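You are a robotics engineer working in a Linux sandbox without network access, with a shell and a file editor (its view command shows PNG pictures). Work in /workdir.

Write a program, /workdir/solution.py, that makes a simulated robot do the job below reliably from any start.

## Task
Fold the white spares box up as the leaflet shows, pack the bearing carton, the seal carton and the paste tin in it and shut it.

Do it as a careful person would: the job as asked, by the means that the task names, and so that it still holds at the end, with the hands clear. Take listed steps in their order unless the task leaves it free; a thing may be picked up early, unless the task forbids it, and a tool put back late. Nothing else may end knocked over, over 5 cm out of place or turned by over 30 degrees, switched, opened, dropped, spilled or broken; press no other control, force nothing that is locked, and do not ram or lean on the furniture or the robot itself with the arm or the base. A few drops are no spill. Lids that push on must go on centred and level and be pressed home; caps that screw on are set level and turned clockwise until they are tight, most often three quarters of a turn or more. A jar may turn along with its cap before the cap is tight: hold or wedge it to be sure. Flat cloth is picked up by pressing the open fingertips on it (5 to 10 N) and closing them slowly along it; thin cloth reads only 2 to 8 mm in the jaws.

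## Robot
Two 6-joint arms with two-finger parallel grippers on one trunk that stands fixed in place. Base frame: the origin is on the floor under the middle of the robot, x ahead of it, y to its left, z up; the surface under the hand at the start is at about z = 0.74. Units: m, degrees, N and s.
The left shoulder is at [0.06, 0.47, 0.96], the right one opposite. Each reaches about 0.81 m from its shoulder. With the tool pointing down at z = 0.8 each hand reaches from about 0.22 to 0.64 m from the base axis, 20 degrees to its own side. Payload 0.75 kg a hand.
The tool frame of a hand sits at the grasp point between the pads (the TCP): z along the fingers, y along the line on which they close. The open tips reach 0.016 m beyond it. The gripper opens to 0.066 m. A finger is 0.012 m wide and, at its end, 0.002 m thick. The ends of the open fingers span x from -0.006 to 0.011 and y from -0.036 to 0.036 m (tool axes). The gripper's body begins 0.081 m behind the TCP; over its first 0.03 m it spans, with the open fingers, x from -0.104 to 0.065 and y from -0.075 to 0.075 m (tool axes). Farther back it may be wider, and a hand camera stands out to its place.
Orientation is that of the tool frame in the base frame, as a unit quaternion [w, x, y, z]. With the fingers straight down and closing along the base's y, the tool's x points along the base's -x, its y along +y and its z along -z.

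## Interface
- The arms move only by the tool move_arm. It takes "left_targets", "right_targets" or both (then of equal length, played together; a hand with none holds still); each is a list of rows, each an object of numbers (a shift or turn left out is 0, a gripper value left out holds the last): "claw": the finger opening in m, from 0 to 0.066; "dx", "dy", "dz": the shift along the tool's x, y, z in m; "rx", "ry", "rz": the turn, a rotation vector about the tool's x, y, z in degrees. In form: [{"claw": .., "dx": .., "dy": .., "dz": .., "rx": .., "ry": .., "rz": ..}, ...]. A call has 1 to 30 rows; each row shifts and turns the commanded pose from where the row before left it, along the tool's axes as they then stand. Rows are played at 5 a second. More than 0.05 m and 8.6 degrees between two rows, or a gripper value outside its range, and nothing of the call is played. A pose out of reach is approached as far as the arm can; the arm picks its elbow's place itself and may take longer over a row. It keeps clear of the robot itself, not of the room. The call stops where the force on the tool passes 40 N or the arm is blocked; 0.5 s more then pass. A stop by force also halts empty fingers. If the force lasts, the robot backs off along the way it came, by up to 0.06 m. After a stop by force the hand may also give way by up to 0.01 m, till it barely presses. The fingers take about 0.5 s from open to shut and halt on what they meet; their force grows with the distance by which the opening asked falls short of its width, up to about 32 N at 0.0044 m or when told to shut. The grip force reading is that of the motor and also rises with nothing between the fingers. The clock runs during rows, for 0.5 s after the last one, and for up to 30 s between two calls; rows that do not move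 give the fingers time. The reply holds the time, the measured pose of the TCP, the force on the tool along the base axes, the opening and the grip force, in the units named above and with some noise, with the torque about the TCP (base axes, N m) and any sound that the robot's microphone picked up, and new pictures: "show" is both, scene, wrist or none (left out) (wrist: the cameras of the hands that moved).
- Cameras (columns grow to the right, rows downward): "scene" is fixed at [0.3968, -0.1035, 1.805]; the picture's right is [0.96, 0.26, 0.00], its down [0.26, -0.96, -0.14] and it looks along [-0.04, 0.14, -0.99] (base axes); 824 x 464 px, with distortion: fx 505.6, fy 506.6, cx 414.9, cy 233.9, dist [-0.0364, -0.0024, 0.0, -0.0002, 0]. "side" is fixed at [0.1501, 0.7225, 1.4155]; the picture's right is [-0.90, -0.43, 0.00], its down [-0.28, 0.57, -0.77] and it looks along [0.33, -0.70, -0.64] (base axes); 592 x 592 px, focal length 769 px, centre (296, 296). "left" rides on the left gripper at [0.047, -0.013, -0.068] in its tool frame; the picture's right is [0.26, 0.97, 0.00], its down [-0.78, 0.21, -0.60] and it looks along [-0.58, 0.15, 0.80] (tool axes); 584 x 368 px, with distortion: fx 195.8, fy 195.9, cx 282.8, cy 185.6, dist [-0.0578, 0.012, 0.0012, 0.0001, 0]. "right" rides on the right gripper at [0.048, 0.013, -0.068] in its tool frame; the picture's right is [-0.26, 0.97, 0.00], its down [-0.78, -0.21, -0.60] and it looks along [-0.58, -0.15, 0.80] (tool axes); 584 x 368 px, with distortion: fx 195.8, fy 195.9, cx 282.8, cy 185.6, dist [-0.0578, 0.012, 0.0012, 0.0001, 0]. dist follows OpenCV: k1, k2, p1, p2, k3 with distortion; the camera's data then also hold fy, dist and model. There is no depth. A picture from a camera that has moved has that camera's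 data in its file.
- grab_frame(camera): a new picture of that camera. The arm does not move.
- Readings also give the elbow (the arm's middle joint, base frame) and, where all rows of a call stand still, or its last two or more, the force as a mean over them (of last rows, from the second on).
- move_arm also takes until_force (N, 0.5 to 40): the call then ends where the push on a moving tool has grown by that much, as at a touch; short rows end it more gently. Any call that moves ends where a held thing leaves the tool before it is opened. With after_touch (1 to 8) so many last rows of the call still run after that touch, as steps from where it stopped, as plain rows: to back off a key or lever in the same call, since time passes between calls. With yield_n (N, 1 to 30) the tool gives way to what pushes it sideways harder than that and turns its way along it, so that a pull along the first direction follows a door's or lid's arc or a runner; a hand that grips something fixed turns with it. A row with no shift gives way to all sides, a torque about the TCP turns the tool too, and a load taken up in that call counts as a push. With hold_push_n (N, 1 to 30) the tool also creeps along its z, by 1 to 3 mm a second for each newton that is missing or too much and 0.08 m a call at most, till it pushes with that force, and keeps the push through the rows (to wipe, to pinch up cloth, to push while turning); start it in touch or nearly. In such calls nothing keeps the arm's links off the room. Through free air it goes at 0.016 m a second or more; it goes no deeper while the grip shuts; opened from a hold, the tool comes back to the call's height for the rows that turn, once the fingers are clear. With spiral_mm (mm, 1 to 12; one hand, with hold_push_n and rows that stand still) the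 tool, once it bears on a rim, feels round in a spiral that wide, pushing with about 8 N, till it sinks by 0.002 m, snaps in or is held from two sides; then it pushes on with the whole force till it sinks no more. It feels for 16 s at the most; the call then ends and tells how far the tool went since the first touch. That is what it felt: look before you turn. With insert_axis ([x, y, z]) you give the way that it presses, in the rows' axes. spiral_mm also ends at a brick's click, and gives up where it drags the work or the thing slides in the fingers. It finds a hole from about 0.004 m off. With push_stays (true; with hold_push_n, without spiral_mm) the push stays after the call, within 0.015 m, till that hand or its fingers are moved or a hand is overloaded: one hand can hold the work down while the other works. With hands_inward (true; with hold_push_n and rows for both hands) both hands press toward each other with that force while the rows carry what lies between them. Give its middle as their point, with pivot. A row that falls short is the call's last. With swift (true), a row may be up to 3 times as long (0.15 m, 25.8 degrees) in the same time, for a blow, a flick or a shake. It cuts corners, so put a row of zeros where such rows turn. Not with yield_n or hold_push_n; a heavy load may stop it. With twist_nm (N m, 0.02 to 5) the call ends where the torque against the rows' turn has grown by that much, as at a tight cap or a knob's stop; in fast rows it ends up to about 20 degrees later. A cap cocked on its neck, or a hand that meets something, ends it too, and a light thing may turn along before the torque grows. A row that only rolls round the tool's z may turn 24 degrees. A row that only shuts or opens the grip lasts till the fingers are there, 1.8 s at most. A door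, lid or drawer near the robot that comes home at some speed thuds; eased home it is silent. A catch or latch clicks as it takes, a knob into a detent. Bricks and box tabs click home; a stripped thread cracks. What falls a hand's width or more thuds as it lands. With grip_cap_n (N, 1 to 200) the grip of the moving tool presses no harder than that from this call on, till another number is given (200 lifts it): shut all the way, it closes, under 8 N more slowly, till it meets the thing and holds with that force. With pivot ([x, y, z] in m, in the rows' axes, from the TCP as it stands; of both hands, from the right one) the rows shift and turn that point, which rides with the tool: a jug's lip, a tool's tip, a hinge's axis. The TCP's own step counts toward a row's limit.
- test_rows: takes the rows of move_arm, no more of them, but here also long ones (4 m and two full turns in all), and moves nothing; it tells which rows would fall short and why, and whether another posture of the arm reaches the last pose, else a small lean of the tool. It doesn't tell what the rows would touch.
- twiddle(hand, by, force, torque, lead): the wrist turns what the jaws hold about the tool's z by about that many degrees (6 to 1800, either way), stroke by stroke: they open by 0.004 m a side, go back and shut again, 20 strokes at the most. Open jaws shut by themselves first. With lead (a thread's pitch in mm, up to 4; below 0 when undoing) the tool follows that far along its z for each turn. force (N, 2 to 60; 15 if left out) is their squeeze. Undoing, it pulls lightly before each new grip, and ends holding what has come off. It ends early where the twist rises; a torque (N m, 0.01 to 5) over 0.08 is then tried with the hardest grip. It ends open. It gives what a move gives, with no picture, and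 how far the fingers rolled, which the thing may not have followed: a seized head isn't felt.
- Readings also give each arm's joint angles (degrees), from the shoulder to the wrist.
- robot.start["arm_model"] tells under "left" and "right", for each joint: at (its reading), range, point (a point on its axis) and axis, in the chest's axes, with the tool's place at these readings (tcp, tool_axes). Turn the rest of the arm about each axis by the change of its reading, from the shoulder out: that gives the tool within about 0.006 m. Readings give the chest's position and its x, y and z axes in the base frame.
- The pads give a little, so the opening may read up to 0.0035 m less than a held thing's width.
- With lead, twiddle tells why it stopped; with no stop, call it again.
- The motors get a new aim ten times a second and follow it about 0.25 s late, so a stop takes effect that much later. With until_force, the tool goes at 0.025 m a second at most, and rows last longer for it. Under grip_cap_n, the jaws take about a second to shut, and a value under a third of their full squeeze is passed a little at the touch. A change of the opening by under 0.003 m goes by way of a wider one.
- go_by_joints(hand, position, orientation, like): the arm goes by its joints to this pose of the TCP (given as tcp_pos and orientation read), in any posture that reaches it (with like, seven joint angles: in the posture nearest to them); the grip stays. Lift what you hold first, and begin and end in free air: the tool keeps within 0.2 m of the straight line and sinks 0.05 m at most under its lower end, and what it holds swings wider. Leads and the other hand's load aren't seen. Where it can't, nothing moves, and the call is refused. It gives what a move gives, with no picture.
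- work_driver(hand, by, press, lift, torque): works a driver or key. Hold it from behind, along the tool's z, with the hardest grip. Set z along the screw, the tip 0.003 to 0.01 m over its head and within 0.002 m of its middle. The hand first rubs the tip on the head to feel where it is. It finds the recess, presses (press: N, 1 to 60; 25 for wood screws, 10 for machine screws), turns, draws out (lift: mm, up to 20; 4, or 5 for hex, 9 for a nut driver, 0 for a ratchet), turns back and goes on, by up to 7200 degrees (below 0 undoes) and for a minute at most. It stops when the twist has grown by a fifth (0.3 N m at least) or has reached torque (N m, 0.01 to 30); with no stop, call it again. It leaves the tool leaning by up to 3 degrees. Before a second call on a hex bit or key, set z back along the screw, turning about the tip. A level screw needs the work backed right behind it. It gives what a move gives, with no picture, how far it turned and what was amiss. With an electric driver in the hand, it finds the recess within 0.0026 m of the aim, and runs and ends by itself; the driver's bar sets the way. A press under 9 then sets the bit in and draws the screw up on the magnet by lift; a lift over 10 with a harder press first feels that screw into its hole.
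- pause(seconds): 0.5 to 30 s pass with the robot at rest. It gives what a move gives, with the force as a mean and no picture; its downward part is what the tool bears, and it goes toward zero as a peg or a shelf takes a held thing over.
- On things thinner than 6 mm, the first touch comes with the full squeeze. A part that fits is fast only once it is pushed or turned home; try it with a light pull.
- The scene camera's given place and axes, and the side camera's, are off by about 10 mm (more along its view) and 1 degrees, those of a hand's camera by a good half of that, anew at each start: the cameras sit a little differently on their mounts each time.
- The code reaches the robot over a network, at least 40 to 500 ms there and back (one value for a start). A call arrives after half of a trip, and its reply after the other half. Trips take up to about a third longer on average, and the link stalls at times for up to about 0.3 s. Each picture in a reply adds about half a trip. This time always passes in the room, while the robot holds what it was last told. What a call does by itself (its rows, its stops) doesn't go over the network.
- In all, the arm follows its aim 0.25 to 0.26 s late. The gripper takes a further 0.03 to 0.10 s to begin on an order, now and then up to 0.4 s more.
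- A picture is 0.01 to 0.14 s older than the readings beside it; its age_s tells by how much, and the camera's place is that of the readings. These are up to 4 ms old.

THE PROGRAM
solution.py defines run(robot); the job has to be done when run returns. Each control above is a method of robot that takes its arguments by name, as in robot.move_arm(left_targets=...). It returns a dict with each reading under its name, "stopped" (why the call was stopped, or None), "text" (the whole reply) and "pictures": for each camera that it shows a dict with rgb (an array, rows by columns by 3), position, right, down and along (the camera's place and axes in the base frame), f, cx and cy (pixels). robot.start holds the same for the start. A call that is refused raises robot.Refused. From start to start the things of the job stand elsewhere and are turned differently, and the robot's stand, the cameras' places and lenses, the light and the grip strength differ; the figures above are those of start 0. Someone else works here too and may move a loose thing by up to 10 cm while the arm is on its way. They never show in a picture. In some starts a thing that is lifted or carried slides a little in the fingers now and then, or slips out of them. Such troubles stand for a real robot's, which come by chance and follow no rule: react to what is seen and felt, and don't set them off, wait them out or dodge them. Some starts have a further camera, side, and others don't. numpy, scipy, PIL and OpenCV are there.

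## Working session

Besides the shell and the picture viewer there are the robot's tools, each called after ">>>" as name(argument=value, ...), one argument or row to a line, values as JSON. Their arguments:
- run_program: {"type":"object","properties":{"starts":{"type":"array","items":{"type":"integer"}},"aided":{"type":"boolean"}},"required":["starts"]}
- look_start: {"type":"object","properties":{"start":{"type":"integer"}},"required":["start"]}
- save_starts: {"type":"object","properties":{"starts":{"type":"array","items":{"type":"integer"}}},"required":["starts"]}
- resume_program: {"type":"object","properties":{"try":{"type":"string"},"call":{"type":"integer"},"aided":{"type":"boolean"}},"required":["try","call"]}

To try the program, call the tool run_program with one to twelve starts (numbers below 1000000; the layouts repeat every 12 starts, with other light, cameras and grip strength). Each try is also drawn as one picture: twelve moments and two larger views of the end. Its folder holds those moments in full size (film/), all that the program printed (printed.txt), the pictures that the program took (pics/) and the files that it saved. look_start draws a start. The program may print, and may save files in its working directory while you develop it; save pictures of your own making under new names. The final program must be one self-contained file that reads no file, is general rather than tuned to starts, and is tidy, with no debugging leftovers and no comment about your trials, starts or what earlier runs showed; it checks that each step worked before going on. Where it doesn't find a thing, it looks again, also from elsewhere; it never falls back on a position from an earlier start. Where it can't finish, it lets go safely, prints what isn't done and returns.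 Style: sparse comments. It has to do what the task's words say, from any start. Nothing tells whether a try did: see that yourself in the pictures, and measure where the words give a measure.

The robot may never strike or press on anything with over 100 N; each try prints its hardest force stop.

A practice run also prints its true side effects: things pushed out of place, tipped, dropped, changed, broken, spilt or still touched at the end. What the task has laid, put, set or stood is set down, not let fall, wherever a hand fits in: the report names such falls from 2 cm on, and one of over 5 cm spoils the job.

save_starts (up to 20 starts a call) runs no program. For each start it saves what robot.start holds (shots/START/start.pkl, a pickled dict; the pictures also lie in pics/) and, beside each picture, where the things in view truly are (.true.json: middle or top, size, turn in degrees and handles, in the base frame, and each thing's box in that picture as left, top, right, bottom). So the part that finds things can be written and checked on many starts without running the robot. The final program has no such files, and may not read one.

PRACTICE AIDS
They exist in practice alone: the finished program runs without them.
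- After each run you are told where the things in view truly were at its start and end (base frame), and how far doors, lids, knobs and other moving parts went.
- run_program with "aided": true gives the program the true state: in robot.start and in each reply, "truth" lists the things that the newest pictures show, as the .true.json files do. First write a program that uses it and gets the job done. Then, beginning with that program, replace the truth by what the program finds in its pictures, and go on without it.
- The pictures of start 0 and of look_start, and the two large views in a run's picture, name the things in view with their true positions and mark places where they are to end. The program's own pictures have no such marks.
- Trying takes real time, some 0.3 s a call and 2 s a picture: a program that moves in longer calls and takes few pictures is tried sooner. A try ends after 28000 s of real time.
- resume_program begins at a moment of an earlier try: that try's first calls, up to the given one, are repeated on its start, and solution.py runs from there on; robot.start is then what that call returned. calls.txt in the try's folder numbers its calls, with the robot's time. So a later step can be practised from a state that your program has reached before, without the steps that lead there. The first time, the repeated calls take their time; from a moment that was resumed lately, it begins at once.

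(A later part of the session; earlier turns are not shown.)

```bash
cd /workdir && wc -l src/*.py dev/*.py
```

```text
    90 src/a_geom.py
   164 src/b_arm.py
    96 src/bb_box.py
   173 src/c_see.py
   172 src/cc_scene.py
   103 src/d_move.py
   157 src/e_plan.py
   257 src/f_fold.py
   110 src/g_lid.py
   158 src/h_pack.py
   202 src/j_job.py
    71 dev/cal.py
    28 dev/cal2.py
    24 dev/cal3.py
    43 dev/dry.py
     7 dev/ed.py
    24 dev/feas.py
    13 dev/ff.py
    40 dev/fing.py
    22 dev/fr.py
    18 dev/fr2.py
    13 dev/gv.py
    78 dev/h.py
     7 dev/jt.py
     8 dev/k.py
    35 dev/kin.py
    16 dev/mont.py
    22 dev/rect.py
    17 dev/sc.py
     6 dev/t1.py
     9 dev/tipv.py
    15 dev/top.py
    11 dev/u.py
   124 dev/x.py
    52 dev/y.py
  2385 total
```

```bash
cd /workdir && cat src/a_geom.py src/b_arm.py src/bb_box.py
```

```text
import re
from itertools import product
from typing import NamedTuple

import cv2
import numpy as np
from scipy.ndimage import map_coordinates
from scipy.optimize import least_squares
from scipy.spatial.distance import cdist
from scipy.spatial.transform import Rotation

inv, norm = np.linalg.inv, np.linalg.norm
MM = 1e-3
TABLE = 0.74
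CARD = 0.0028


class Failed(Exception):
    pass


class Stopped(Failed):
    pass


class OutOfReach(Failed):
    pass


# ---------------------------------------------------------------- geometry

def rot(axis, a):
    c, s = np.cos(a), np.sin(a)
    if axis == 'z':
        return np.array([[c, -s, 0], [s, c, 0], [0, 0, 1.]])
    if axis == 'y':
        return np.array([[c, 0, s], [0, 1., 0], [-s, 0, c]])
    return np.array([[1., 0, 0], [0, c, -s], [0, s, c]])


def turn(v):
    return cv2.Rodrigues(np.array(v, float))[0]


def turn_of(R):
    return Rotation.from_matrix(R).as_rotvec()


def pose(R=np.eye(3), p=(0, 0, 0)):
    T = np.eye(4)
    T[:3, :3], T[:3, 3] = R, p
    return T


def nudge(x):
    return pose(turn(x[:3]), x[3:6])


def carry(T, points):
    return np.asarray(points) @ T[:3, :3].T + T[:3, 3]


def unit(v):
    return np.asarray(v, float) / norm(v, axis=-1, keepdims=True)


def wrap(a):
    return (a + np.pi) % (2 * np.pi) - np.pi


def blend(A, B, s):
    R = A[:3, :3] @ turn(s * turn_of(A[:3, :3].T @ B[:3, :3]))
    return pose(R, A[:3, 3] + s * (B[:3, 3] - A[:3, 3]))


def aim(azimuth, lean, roll):
    azimuth, lean, roll = np.radians([azimuth, lean, roll])
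    return rot('z', azimuth) @ rot('y', np.pi - lean) @ rot('z', roll)


def axes(z, y):
    z = unit(z)
    x = unit(np.cross(y, z))
    return np.c_[x, np.cross(z, x), z]


def on_table(place):
    return pose(rot('z', place[2]), [place[0], place[1], TABLE])


# ---------------------------------------------------------------- arms

SIDE = {'left': 1, 'right': -1}
UPPER, CRANK, FORE, HAND = np.hypot(.3, .05955), np.arctan2(.05955, .3), .3, .19974
LOW = np.radians([-172, -100, 24, -172, -102, -172])
HIGH = np.radians([172, 69, 175, 172, 123, 172])
STIFFNESS = np.array([145, 265, 227, 70, 50, 10])
TIP = pose(p=[.0025, 0, .0155])
WIDE = 0.066


def shoulder(hand):
    return np.array([.06, .47 * SIDE[hand], .96])


def forward(hand, q):
    A = rot('z', q[0])
    B = A @ rot('y', q[1] + q[2])
    R = B @ rot('z', q[3]) @ rot('y', q[4]) @ rot('z', q[5])
    upper = (A @ rot('y', q[1] + CRANK))[:, 2]
    return pose(R, shoulder(hand) + UPPER * upper + FORE * B[:, 2] + HAND * R[:, 2])


def inverse(hand, T):
    """Joint angles for one pose or a stack of poses."""
    x, y, z = np.moveaxis(T[..., :3, 3] - HAND * T[..., :3, 2] - shoulder(hand), -1, 0)
    bend = np.arccos(np.clip((x * x + y * y + z * z - UPPER ** 2 - FORE ** 2) / (2 * UPPER * FORE), -1, 1))
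    q1, q3 = np.arctan2(y, x), bend + CRANK
    q2 = np.arctan2(np.hypot(x, y), z) - CRANK - np.arctan2(FORE * np.sin(bend), UPPER + FORE * np.cos(bend))
    c1, s1, c, s = (np.asarray(v)[..., None] for v in (np.cos(q1), np.sin(q1), np.cos(q2 + q3), np.sin(q2 + q3)))
    out, across = c1 * T[..., 0, :3] + s1 * T[..., 1, :3], c1 * T[..., 1, :3] - s1 * T[..., 0, :3]
    under, ahead = c * out - s * T[..., 2, :3], s * out + c * T[..., 2, :3]
    return np.stack([q1, q2, q3, np.arctan2(across[..., 2], under[..., 2]), np.arccos(np.clip(ahead[..., 2], -1, 1)),
                     np.arctan2(ahead[..., 1], -ahead[..., 0])], -1)


def drag(q):
    """Middle and half width of the band by which each joint trails its command."""
    rising = .85 + 1.24 * np.sin(q[1] + CRANK) + .88 * np.sin(q[1] + q[2])
    plus = np.array([-.14, .22, .03, -.17, -.2, -.13])
    minus = np.array([.15, rising, .87, .17, .25, .17])
    return np.radians(plus + minus) / 2, np.radians(minus - plus) / 2


class Step(NamedTuple):
    """A pose of the fingertips, the opening asked for, and a force to exert at a spot of the hand."""
    pose: np.ndarray
    claw: float
    push: np.ndarray = np.zeros(3)
    spot: np.ndarray = np.zeros(3)

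    def shifted(self, by):
        return self._replace(pose=pose(p=by) @ self.pose)

    def raised(self, by):
        return self.shifted([0, 0, by])

    def pressing(self, force):
        return self._replace(push=np.array([0, 0, -force]))

    def opened(self, claw):
        return self._replace(claw=claw)

    def toward(self, other, s):
        return Step(blend(self.pose, other.pose, s), other.claw, self.push + s * (other.push - self.push), other.spot)


class Arm:
    """One arm. Its poses are true poses of the point between the fingertips' ends."""

    def __init__(self, hand):
        self.hand = hand
        self.errors = np.zeros(21)
        self.mount = None
        self.command = None
        self.way = np.zeros(6)
        self.trim = np.zeros(6)
        self.step = Step(np.eye(4), WIDE)
        self.claw = WIDE
        self.ready = self.at_rest = False

    def read(self, reply):
        q = np.radians(np.delete(reply[self.hand + '_joint angles'], 2))
        q[[0, 3, 5]] *= -SIDE[self.hand]
        miss = reply[self.hand + '_tcp_pos'] - forward(self.hand, q)[:3, 3]
        J = self.jacobian(q)
        self.q = q + J.T @ np.linalg.solve(J @ J.T + .003 * np.eye(3), miss)
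        self.opening = reply[self.hand + '_opening']
        self.force = np.array(reply[self.hand + '_contact_force'])

    def jacobian(self, q, point=(0, 0, 0)):
        at = carry(forward(self.hand, q), point)
        return np.array([carry(forward(self.hand, q + d), point) - at for d in 1e-5 * np.eye(6)]).T / 1e-5

    def effort(self, q, step):
        """By how much the joints must be commanded beyond q to push as the step asks."""
        if not step.push.any():
            return np.zeros(6)
        return step.push @ self.jacobian(q, carry(TIP, step.spot)) / STIFFNESS

    def base(self, errors=None):
        foot = shoulder(self.hand)
        return pose(p=foot) @ nudge((self.errors if errors is None else errors)[6:12]) @ pose(p=-foot)

    def true(self, q, errors=None):
        e = self.errors if errors is None else errors
        q = q + e[:6]
        q[2] += .011 * np.sin(q[1] + q[2])
        return self.base(e) @ forward(self.hand, q) @ TIP @ pose(p=e[12:15])

    def eye(self, errors=None):
        return self.mount @ nudge((self.errors if errors is None else errors)[15:])

    @property
    def tip(self):
        return self.true(self.q)

    def joints(self, T):
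        read = T @ inv(TIP)
        for _ in range(3):
            q = inverse(self.hand, read) - self.errors[:6]
            read = T @ inv(self.true(q)) @ read
        return q

    def reaches(self, T):
        q = self.joints(T)
        return bool(np.all(q > LOW) and np.all(q < HIGH))

    def commands(self, steps):
        """Commanded poses that take the joints through the steps in spite of their friction."""
        at, out = self.joints(self.step.pose) if self.step.push.any() else self.q, []
        for step in steps:
            q = self.joints(step.pose)
            change, effort = q - at, self.effort(q, step)
            way = np.sign(effort) if norm(step.push) > norm(self.step.push) + 4 else self.way
            moves = (np.abs(change) > np.radians(.4 if effort.any() else .12)) | (change * way > 0)
            way = np.where(moves, np.sign(change), way)
            self.trim = self.trim * (way == self.way) * np.exp(-np.abs(change) / .2)
            self.way, self.step, at = way, step, np.where(moves, q, at)
            middle, half = drag(q)
            if way[1] < 0 and step.push[2] < -.9 * norm(step.push):
                half[1] *= -.4
            out.append(forward(self.hand, q - middle + half * way + self.trim + effort))
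        return out

    def make_up(self, share=1.):
        short = self.joints(self.step.pose) - self.q
        self.trim = np.clip(self.trim + share * short * ((short * self.way > 0) | (short * self.trim < 0)), -.016, .016)

    def row_to(self, T, claw):
        D = inv(self.command) @ T
        values = np.r_[D[:3, 3], np.degrees(turn_of(D[:3, :3]))]
        row = dict(zip(('dx', 'dy', 'dz', 'rx', 'ry', 'rz'), map(float, values)))
        self.command, claw = T, float(np.clip(claw, 0, WIDE))
        if abs(claw - self.claw) > .003:
            row['claw'] = self.claw = claw
        return row


def steps_between(A, B, shift, degrees):
    angle = np.degrees(norm(turn_of(A[:3, :3].T @ B[:3, :3])))
    return max(1, int(np.ceil(max(norm(B[:3, 3] - A[:3, 3]) / shift, angle / degrees) - 1e-6)))


# ---------------------------------------------------------------- the box

# Box frame: origin under the middle of the floor, y toward the front wall, z up; figures in mm.
# Each panel: its parent, the middle of its crease, the way it points when flat, and its outline.
def mirrored(half):
    return half + [(-x, y) for x, y in half[::-1]]


def panel_table():
    panels = {
        'floor': (None, (0, 0), (0, 1), mirrored([(86.5, -81.5), (86.5, 81.5)])),
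        'front': ('floor', (0, 81.5), (0, 1), mirrored([(86.5, 81.5), (86.5, 132.5)])),
        'top': ('front', (0, 132.5), (0, 1), mirrored([(83.3, 132.5), (83.3, 139)])),
        'inner': ('top', (0, 139), (0, 1), mirrored([(83.3, 139), (80.5, 187.3), (64, 187.3), (62, 190.3),
                                                     (32, 190.3), (30, 187.3)])),
        'back': ('floor', (0, -81.5), (0, -1), mirrored([(86.5, -133), (86.5, -81.5)])),
        'lid': ('back', (0, -133), (0, -1), mirrored([(82.7, -285.5), (82.7, -133)])),
        'tuck': ('lid', (0, -285.5), (0, -1), mirrored([(65.4, -328), (77.2, -285.5)]))}
    for m, s in ((1, '+'), (-1, '-')):
        for name, parent, (x, y), (u, v), outline in (
                ('side', 'floor', (86.5, 0), (1, 0), [(86.5, -78.5), (137, -78.5), (137, 78.5), (86.5, 78.5)]),
                ('front ear', 'side' + s, (112, 78.5), (0, 1),
                 [(89.2, 78.5), (135, 78.5), (135, 117), (125, 137), (89.2, 137)]),
                ('back ear', 'side' + s, (112, -78.5), (0, -1),
                 [(89.2, -137), (125, -137), (135, -117), (135, -78.5), (89.2, -78.5)]),
                ('wing', 'lid', (82.7, -208), (1, 0), [(82.7, -278.5), (124.6, -262.2), (124.6, -185.5), (116.8, -170),
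                                                       (106.2, -153.6), (94.7, -142.5), (82.7, -138.2)])):
            panels[name + s] = (parent, (m * x, y), (m * u, v), [(m * a, b) for a, b in outline[::m]])
    return panels


PANELS = panel_table()
UP = np.array([0, 0, 1.])


def family(name):
    return [name] + [n for child, (parent, *_) in PANELS.items() if parent == name for n in family(child)]


def crease(name):
    """Frame of a crease in the flat blank: x into the panel, y along the crease, z up."""
    _, (x, y), (u, v), _ = PANELS[name]
    return pose(rot('z', np.arctan2(v, u)), [x * MM, y * MM, CARD / 2])


def folded(place, angles):
    """For each panel, the motion that takes it from the flat blank to where it is."""
    frames = {None: on_table(place)}
    for name, (parent, *_) in PANELS.items():
        H = crease(name)
        frames[name] = frames[parent] @ H @ pose(rot('y', -np.radians(angles.get(name, 0)))) @ inv(H)
    return frames


def slabs(place, angles, but=()):
    frames, out = folded(place, angles), []
    for name, (*_, outline) in PANELS.items():
        if name not in but:
            low, high = np.r_[np.min(outline, 0) * MM, 0], np.r_[np.max(outline, 0) * MM, CARD]
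            out.append((frames[name] @ pose(p=(low + high) / 2), (high - low) / 2))
    return out


# ---------------------------------------------------------------- room for the hands

FINGER_BALLS = np.array([(0, 2, -5, 3), (0, 6, -16, 6), (0, 7, -30, 10), (-9, 11, -47, 11), (9, 11, -47, 11),
                         (-16, 13, -67, 13), (16, 13, -67, 13), (0, 14, -85, 16)]) * MM
BODY_BALLS = np.array([(x, y, -107, 13) for x in (-18, 13) for y in (-64, -32, 0, 32, 64)] + [
    (50, -13, -97, 18), (50, 13, -97, 18), (-88, 0, -143, 33), (-55, 0, -135, 24),
    (0, 0, -145, 44), (0, 0, -180, 40), (0, 0, -215, 40)]) * MM
FINGERS = 2 * len(FINGER_BALLS)
RADII = np.r_[FINGER_BALLS[:, 3], FINGER_BALLS[:, 3], BODY_BALLS[:, 3], [.04] * 6]


def balls(arm, poses, claws):
    """Joint angles, and spheres that fill fingers, hand and forearm, for a stack of tip poses."""
    q = inverse(arm.hand, inv(arm.base()) @ poses @ inv(TIP))
    finger = FINGER_BALLS[:, :3] + np.asarray(claws)[..., None, None] * [0, .5, 0]
    body = np.broadcast_to(BODY_BALLS[:, :3], finger.shape[:-2] + (len(BODY_BALLS), 3))
    local = np.concatenate([finger, finger * [1, -1, 1], body], -2)
    centres = local @ np.swapaxes(poses[..., :3, :3], -1, -2) + poses[..., None, :3, 3]
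    a, b = q[..., 0], q[..., 1] + CRANK
    elbow = shoulder(arm.hand) + UPPER * np.stack([np.cos(a) * np.sin(b), np.sin(a) * np.sin(b), np.cos(b)], -1)
    wrist, elbow = centres[..., -1:, :], carry(arm.base(), elbow)[..., None, :]
    forearm = wrist + np.linspace(.15, 1, 6)[:, None] * (elbow - wrist)
    return q - arm.errors[:6], np.concatenate([centres, forearm], -2)


def distance(points, blocks):
    best = np.full(points.shape[:-1], np.inf)
    for T, half in blocks:
        beyond = np.abs((points - T[:3, 3]) @ T[:3, :3]) - half
        best = np.minimum(best, norm(np.maximum(beyond, 0), axis=-1) + np.minimum(beyond.max(-1), 0))
    return best
```

```bash
cd /workdir && cat src/c_see.py src/cc_scene.py
```

```text
# ---------------------------------------------------------------- pictures

class Picture:
    def __init__(self, data):
        self.rgb = np.asarray(data['rgb'])
        u, _, v = np.linalg.svd(np.array([data['right'], data['down'], data['along']], float).T)
        self.given = self.pose = pose(u @ v, data['position'])
        self.focal = np.array([data['f'], data.get('fy', data['f'])])
        self.centre = np.array([data['cx'], data['cy']])
        self.dist = np.array(data.get('dist', np.zeros(5)), float)
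        self.soft = cv2.GaussianBlur(self.rgb.astype(np.float32), (0, 0), .7)
        value = self.soft.max(2)
        dark = (value < .33 * np.percentile(value, 95)).astype(np.uint8)
        self.dark = cv2.dilate(cv2.morphologyEx(dark, cv2.MORPH_OPEN, np.ones((7, 7))), np.ones((9, 9)))

    def project(self, points, camera=None):
        T = self.pose if camera is None else camera
        c = (points - T[:3, 3]) @ T[:3, :3]
        depth = np.maximum(c[..., 2], np.hypot(c[..., 0], c[..., 1]) / 3 + 1e-6)
        x, y = c[..., 0] / depth, c[..., 1] / depth
        k1, k2, p1, p2, k3 = self.dist
        r = np.minimum(x * x + y * y, 4)
        g = 1 + r * (k1 + r * (k2 + r * k3))
        bent = [x * g + 2 * p1 * x * y + p2 * (r + 2 * x * x), y * g + p1 * (r + 2 * y * y) + 2 * p2 * x * y]
        return np.stack(bent, -1) * self.focal + self.centre

    def on_plane(self, uv, z):
        x, y = cv2.undistortPoints(((uv - self.centre) / self.focal)[None, None], np.eye(3), self.dist)[0, 0]
        ray = self.pose[:3, :3] @ [x, y, 1]
        return self.pose[:3, 3] + ray * (z - self.pose[2, 3]) / min(ray[2], -.01)

    def shows(self, uv, margin=4):
        return np.all((uv > margin) & (uv < np.array(self.rgb.shape[1::-1]) - 1 - margin), -1)

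    def edges(self, points, along, reach, camera=None, of_fingers=False):
        """Seeks, across model edges, the step from light on the right hand to dark on the left."""
        uv = self.project(points, camera)
        t = unit(self.project(points + 1e-5 * along, camera) - uv + 1e-12)
        index = np.flatnonzero(self.shows(uv))
        uv, n = uv[index], np.c_[t[index, 1], -t[index, 0]]
        s = np.arange(-reach - 1, reach + 1.01, .5)
        line = (uv[:, None] + s[:, None] * n[:, None]).T[::-1]
        v = map_coordinates(self.soft[..., 2], line, order=1, mode='nearest').T
        fall = v[:, :-2] - v[:, 2:]
        if not of_fingers:
            fall *= map_coordinates(self.dark, line, order=0, cval=1).T[:, 1:-1] == 0
        s, rows = s[1:-1], np.arange(len(index))
        k = np.argmax(fall * np.exp(-.5 * (s / reach) ** 2), 1).clip(1, len(s) - 2)
        before, peak, after = fall[rows, k - 1], fall[rows, k], fall[rows, k + 1]
        shift = s[k] + .5 * np.clip(.5 * (before - after) / np.minimum(before - 2 * peak + after, -1e-6), -1, 1)
        good = (peak > 8) & (before > 0) & (after > 0)
        return index[good], (uv + shift[:, None] * n)[good], n[good]

    def from_above(self, xs, ys, z):
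        X, Y = np.meshgrid(xs, ys)
        uv = self.project(np.stack([X, Y, np.full_like(X, z)], -1)).astype(np.float32)
        return cv2.remap(self.soft, uv[..., 0], uv[..., 1], cv2.INTER_LINEAR)


# The box frame: origin under the middle of the floor, y toward the front wall, z up; figures in mm.
OUTLINE = [(0, 187.3), (30, 187.3), (32, 190.3), (62, 190.3), (64, 187.3), (80.5, 187.3), (83.3, 139),
           (83.3, 132.5), (86.5, 132.5), (86.5, 78.5), (89.2, 78.5), (89.2, 137), (125, 137), (135, 117),
           (135, 78.5), (137, 78.5), (137, -78.5), (135, -78.5), (135, -117), (125, -137), (89.2, -137),
           (89.2, -78.5), (86.5, -78.5), (86.5, -133), (82.7, -133), (82.7, -138.2), (94.7, -142.5),
           (106.2, -153.6), (116.8, -170), (124.6, -185.5), (124.6, -262.2), (82.7, -278.5), (82.7, -285.5),
           (77.2, -285.5), (65.4, -328), (0, -328)]
SLOT = [(29, 72.2), (65, 72.2), (65, 76.4), (29, 76.4)]
FINGER_EDGES = [((9.9, 13.1, -25), (5, 2.2, 0)), ((5, 0, 0), (-4.7, 0, 0)), ((-4.7, 0, 0), (-21.2, 4.6, -45))]


def blank_edges():
    points, along = [], []
    for line in (OUTLINE, SLOT):
        for a, b in zip(np.array(line[:-1], float), np.array(line[1:], float)):
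            length = norm(b - a)
            if length > 5.5:
                for s in np.linspace(2, length - 2, max(2, int(length / 4))) / length:
                    for m in (1, -1):
                        points.append(np.r_[(a + s * (b - a)) * [m, 1] * MM, CARD])
                        along.append(np.r_[(b - a) / length * [1, m], 0])
    return np.array(points), np.array(along)


def finger_edges(opening):
    points, along = [], []
    for m in (1, -1):
        for a, b in np.array(FINGER_EDGES) * MM:
            for s in np.linspace(.15, .85, 8):
                points.append((a + s * (b - a) + [0, opening / 2, 0]) * [1, m, 1])
                along.append(unit(b - a) * [m, 1, m])
    return np.array(points), np.array(along)


EDGE_POINTS, EDGE_ALONG = blank_edges()


def fit_camera(picture, points, along, camera, reaches, slack=(.1, .02), of_fingers=False):
    """Moves a camera till the model's edges lie on the picture's. Gives it and the matches that fit."""
    x, slack = np.zeros(6), np.repeat(slack, 3)
    for reach in reaches:
        index, uv, n = picture.edges(points, along, reach, camera @ nudge(x), of_fingers)

        def misfit(x):
            across = ((picture.project(points[index], camera @ nudge(x)) - uv) * n).sum(1)
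            return np.r_[across, x / slack * reach / 2]

        x = least_squares(misfit, x, loss='cauchy', f_scale=reach / 5, x_scale=slack, max_nfev=15).x
    good = np.abs(misfit(x)[:-6]) < 1
    return camera @ nudge(x), (points[index[good]], uv[good], n[good])


def find_blank(picture):
    """Place (x, y, yaw) of the flat blank, sought over the whole table, and how well it matches."""
    cell = .004
    xs, ys = np.arange(-.2, 1.1, cell), np.arange(-.95, .8, cell)
    view = picture.from_above(xs, ys, TABLE)
    pale = np.log(view[..., 2] + 20)
    lit = cv2.erode((view.max(2) > .4 * np.percentile(view.max(2), 97)).astype(np.uint8), np.ones((5, 5)))

    def slopes(image):
        image = cv2.GaussianBlur(image, (0, 0), 1.2)
        return np.dstack([cv2.Sobel(image, cv2.CV_32F, 1, 0), cv2.Sobel(image, cv2.CV_32F, 0, 1)])

    seen = slopes(pale) * lit[..., None]
    seen /= norm(seen, axis=2, keepdims=True) + .25
    half = np.array(OUTLINE) + [0, 70]
    shape = np.r_[half, half[::-1] * [-1, 1]] * MM / cell
    best = (-1, None)
    for yaw in np.radians(np.arange(-180, 180, 2.5)):
        R = rot('z', yaw)[:2, :2]
        drawn = cv2.fillPoly(np.zeros((145, 145), np.uint8), [np.int32((shape @ R.T + 72) * 16)], 1, shift=4)
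        pattern = slopes(drawn.astype(np.float32))
        match = cv2.matchTemplate(seen, pattern, cv2.TM_CCORR) / norm(pattern, axis=2).sum()
        _, score, _, (i, j) = cv2.minMaxLoc(match)
        if score > best[0]:
            best = (score, np.r_[[xs[i + 72], ys[j + 72]] + R @ [0, .07], yaw])
    return best[1], best[0]


def fit_blank(picture, place, reaches=(6, 4, 2, 2)):
    for reach in reaches:
        B = on_table(place)
        index, uv, n = picture.edges(carry(B, EDGE_POINTS), EDGE_ALONG @ B[:3, :3].T, reach)
        if len(index) < 20:
            return place, 0

        def misfit(x):
            return ((picture.project(carry(on_table(x), EDGE_POINTS[index])) - uv) * n).sum(1)

        place = least_squares(misfit, place, loss='cauchy', f_scale=reach / 4, x_scale=[.1, .1, 1]).x
    return place, (np.abs(misfit(place)) < 1).sum() / len(EDGE_POINTS)


def fit_arm(arm, views, finger_views):
    """Joint zeros, base, tip and camera mount that explain all that the hand's camera saw."""
    spread = np.r_[np.radians([.7, .7, .7, 2, 2, 3, .5, .5, .7]), .015, .015, .006, [.001] * 3,
                   np.radians([.5] * 3), [.004] * 3]

    def misfit(x):
        errors = x * spread
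        eye, parts = arm.eye(errors), [x * .6]
        for picture, q, (points, uv, n) in views:
            across = ((picture.project(points, arm.true(q, errors) @ eye) - uv) * n).sum(1) - .2
            parts.append(across * np.sqrt(12 / len(points)))
        for picture, (points, uv, n) in finger_views:
            parts.append(((picture.project(points, eye) - uv) * n).sum(1) / np.sqrt(len(finger_views)))
        return np.concatenate(parts)

    fit = least_squares(misfit, arm.errors / spread, loss='soft_l1', max_nfev=20)
    arm.errors = fit.x * spread
    return np.sqrt(2 * fit.cost / (12 * len(views) + 48))


# ---------------------------------------------------------------- the table and what lies on it

CELL = .004
XS, YS = np.arange(0, 1.1, CELL), np.arange(-.95, .8, CELL)
WHITE, WOOD = np.array([220, 217, 210]), np.array([170, 145, 112])


def tint(rgb):
    level = np.log(rgb + 5)
    return level[..., :2] - level[..., 1:]


def features(rgb):
    return np.dstack([tint(rgb), .8 * np.log(rgb[..., 1] + 5)])


def disc(radius):
    return cv2.getStructuringElement(cv2.MORPH_ELLIPSE, (2 * radius + 1,) * 2)


def opened(mask):
    return cv2.morphologyEx(mask.astype(np.uint8), cv2.MORPH_OPEN, disc(2)) > 0


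def patches(mask, least):
    count, labels, stats, _ = cv2.connectedComponentsWithStats(mask.astype(np.uint8))
    return [labels == k for k in range(1, count) if stats[k, cv2.CC_STAT_AREA] >= least]


def hull(mask):
    return cv2.convexHull(cv2.findNonZero(mask.astype(np.uint8)))[:, 0]


def cells(points):
    return (np.asarray(points)[..., :2] - [XS[0], YS[0]]) / CELL


def read_map(values, points):
    return map_coordinates(values, np.moveaxis(cells(points), -1, 0)[::-1], order=1, mode='nearest')


def covered(polygon):
    return cv2.fillPoly(np.zeros((len(YS), len(XS)), np.uint8), [np.int32(np.round(polygon))], 1) > 0


def away_from(mask):
    return cv2.distanceTransform((~mask).astype(np.uint8), cv2.DIST_L2, 5) * CELL


def blank_outline(place):
    return carry(on_table(place), np.pad(mirrored(OUTLINE), ((0, 0), (0, 1))) * MM)


class Tabletop:
    """Where the table is and where it is bare, from a picture with the flat blank in it."""

    def __init__(self, picture, place):
        view = picture.from_above(XS, YS, TABLE)
        colour, value = cv2.GaussianBlur(tint(view), (0, 0), 1.2), view.max(2)
        off_blank = away_from(covered(cells(blank_outline(place))))
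        lit = value > .45 * np.median(value[off_blank == 0])
        levels = np.dstack([colour * [1.3, 1], .25 * cv2.GaussianBlur(np.log(value + 5), (0, 0), .7)]).astype(np.float32)
        change = norm(cv2.morphologyEx(levels, cv2.MORPH_GRADIENT, disc(1)), axis=2)
        beside = lit & (off_blank > .016) & (off_blank < .04)
        even = lit & (off_blank > .004) & (change < max(.02, 2.2 * np.percentile(change[beside], 35)))
        wood, white = np.median(colour[beside & even], 0), np.median(colour[lit & (off_blank == 0)], 0)
        parts = [p for p in patches(cv2.erode(even.astype(np.uint8), disc(2)), 50)
                 if (p & beside).any() and norm(np.median(colour[p & beside], 0) - wood) < .07]
        touching = np.array([(p & beside).sum() for p in parts])
        bare = away_from(np.any(np.array(parts)[touching > .15 * touching.max()], 0)) < .015
        table = covered(hull(bare | (away_from(off_blank > 0) > .06)))
        self.depth = away_from(~table) - away_from(table)
        self.clutter = opened(~bare & (off_blank > .02) & (self.depth > .015))
        pale = opened(lit & ~bare & (off_blank > .02) & (norm(colour - white, axis=2) < .17))
        rims = [sheet & (away_from(bare) < .016) & (self.depth > .02) for sheet in patches(pale, 1200)]
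        rim = max(rims, key=lambda r: (r & (off_blank < .25)).sum(), default=np.zeros(1))
        self.boards = [self.board(rim, place)] if rim.sum() > 40 else []
        self.bare = bare

    @staticmethod
    def board(rim, place):
        """A block for the leaflet, which leans back from the edge that it stands on."""
        rim = np.argwhere(rim)[:, ::-1] * CELL + [XS[0], YS[0]]
        best = (0,)
        for a in np.arctan2(*place[1::-1]) + np.radians(np.arange(-45, 46)):
            depth, along = (rim @ rot('z', a)[:2, :2]).T
            foot = depth < np.percentile(depth, 3) + .012
            best = max(best, (foot.sum(), a, np.percentile(depth, 3), along[foot].min(), along[foot].max()))
        _, a, depth, low, high = best
        foot = pose(rot('z', a)) @ pose(rot('y', np.radians(25)), [depth, (low + high) / 2, TABLE])
        return foot @ pose(p=[.06, 0, .16]), np.array([.06, max(.21, .42 - (high - low) / 2), .17])

    def forget(self, item):
        self.clutter &= away_from(covered(cells(carry(on_table(item.place), item.ring())))) > .03

    def inside(self, points):
        return read_map(self.depth, points)

    def clear(self, points):
        return read_map(away_from(self.clutter) - away_from(~self.clutter), points)


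class Item:
    """A thing to be packed, known by its size and its print."""

    def __init__(self, name, size, colour, is_round=False):
        self.name, self.size, self.colour, self.is_round = name, np.array(size) * MM, np.array(colour), is_round
        self.place, self.packed = None, False

    def ring(self, scale=1.):
        if self.is_round:
            ring = [(np.cos(a) / 2, np.sin(a) / 2, 0) for a in np.linspace(0, 2 * np.pi, 24, endpoint=False)]
        else:
            ring = [(-.5, -.5, 0), (.5, -.5, 0), (.5, .5, 0), (-.5, .5, 0)]
        return np.array(ring) * self.size * scale

    def block(self):
        return on_table(self.place) @ pose(p=(CARD * self.packed + self.size[2] / 2) * UP), self.size / 2

    def likeness(self, yaw, foot, ground):
        """How it looks from above at 1 mm a pixel, when its foot seems shifted by so much."""
        R, drawn = rot('z', yaw), np.full((168, 168, 3), ground, np.float32)
        top = self.ring() @ R.T
        if self.is_round:
            layers = (np.r_[top, top + foot], .55 * WHITE), (top, .85 * WHITE), (self.ring(.87), self.colour)
        else:
            label = (self.ring([.88, .58, 0]) - [0, .13 * self.size[1], 0]) @ R.T
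            layers = (np.r_[top, top + foot], .7 * self.colour), (top, self.colour), (label, .92 * WHITE)
        for points, colour in layers:
            cv2.fillConvexPoly(drawn, cv2.convexHull(np.int32((points[:, :2] * 2000 + 83.5) * 8)), colour.tolist(), shift=3)
        return features(cv2.GaussianBlur(cv2.resize(drawn, (84, 84), interpolation=cv2.INTER_AREA), (0, 0), 1.5))

    def sight(self, picture, table, middle, reach, on_card=False):
        """The best match within reach of a point: its score and its place."""
        z, ground = TABLE + self.size[2] + CARD * on_card, WHITE * .85 if on_card else WOOD
        xs, ys = (np.arange(c - reach - .06, c + reach + .06, CELL) for c in middle[:2])
        view = picture.from_above(xs, ys, z)
        around = cv2.medianBlur(view.astype(np.uint8), 31).astype(np.float32)
        hue = unit(tint(self.colour) - tint(ground))
        along, across = np.moveaxis((tint(view) - tint(around)) @ [[hue[0], -hue[1]], [hue[1], hue[0]]], -1, 0)
        strength = np.clip(along - np.abs(across) - .08, 0, .6) * (np.minimum(view.max(2), around.max(2)) > 30)
        strength = cv2.morphologyEx(cv2.GaussianBlur(strength, (0, 0), 4), cv2.MORPH_TOPHAT, disc(14))
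        strength *= table.inside(np.stack(np.meshgrid(xs, ys), -1)) > -.02
        best = (0, (0, 0, 0))
        for _ in range(12):
            _, peak, _, (i, j) = cv2.minMaxLoc(strength[15:-15, 15:-15])
            cv2.circle(strength, (i + 15, j + 15), 11, 0, -1)
            if peak < .015 or best[0] > .72:
                break
            x, y = xs[i + 15], ys[j + 15]
            near = np.arange(-59.5, 60) * MM
            seen = features(picture.from_above(x + near, y + near, z))
            sight = picture.pose[:3, 3] - [x, y, z - self.size[2]]

            def match(yaw):
                pattern = self.likeness(yaw, sight * self.size[2] / sight[2], ground)
                u, v = cv2.minMaxLoc(cv2.matchTemplate(seen, pattern, cv2.TM_CCOEFF_NORMED))[3]
                own = norm(pattern - pattern[0, 0], axis=2) > .001
                a, b = (unit((f[own] - f[own].mean(0)).ravel()) for f in (pattern, seen[v:v + 84, u:u + 84]))
                return a @ b, (x + (u - 18) * MM, y + (v - 18) * MM, yaw)

            found = max(match(yaw) for yaw in np.radians(np.arange(0, 1 if self.is_round else 360, 15)))
            if found[0] > best[0] - .1:
                best = max([best] + [match(found[1][2] + d) for d in np.radians(np.arange(-7.5, 8, 1.5))])
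        return best[0], np.array(best[1])


def spares():
    return [Item('bearing carton', (58, 34, 19), (55, 120, 80)), Item('seal carton', (56, 46, 18), (220, 125, 55)),
            Item('paste tin', (44, 44, 19), (65, 100, 145), True)]
```

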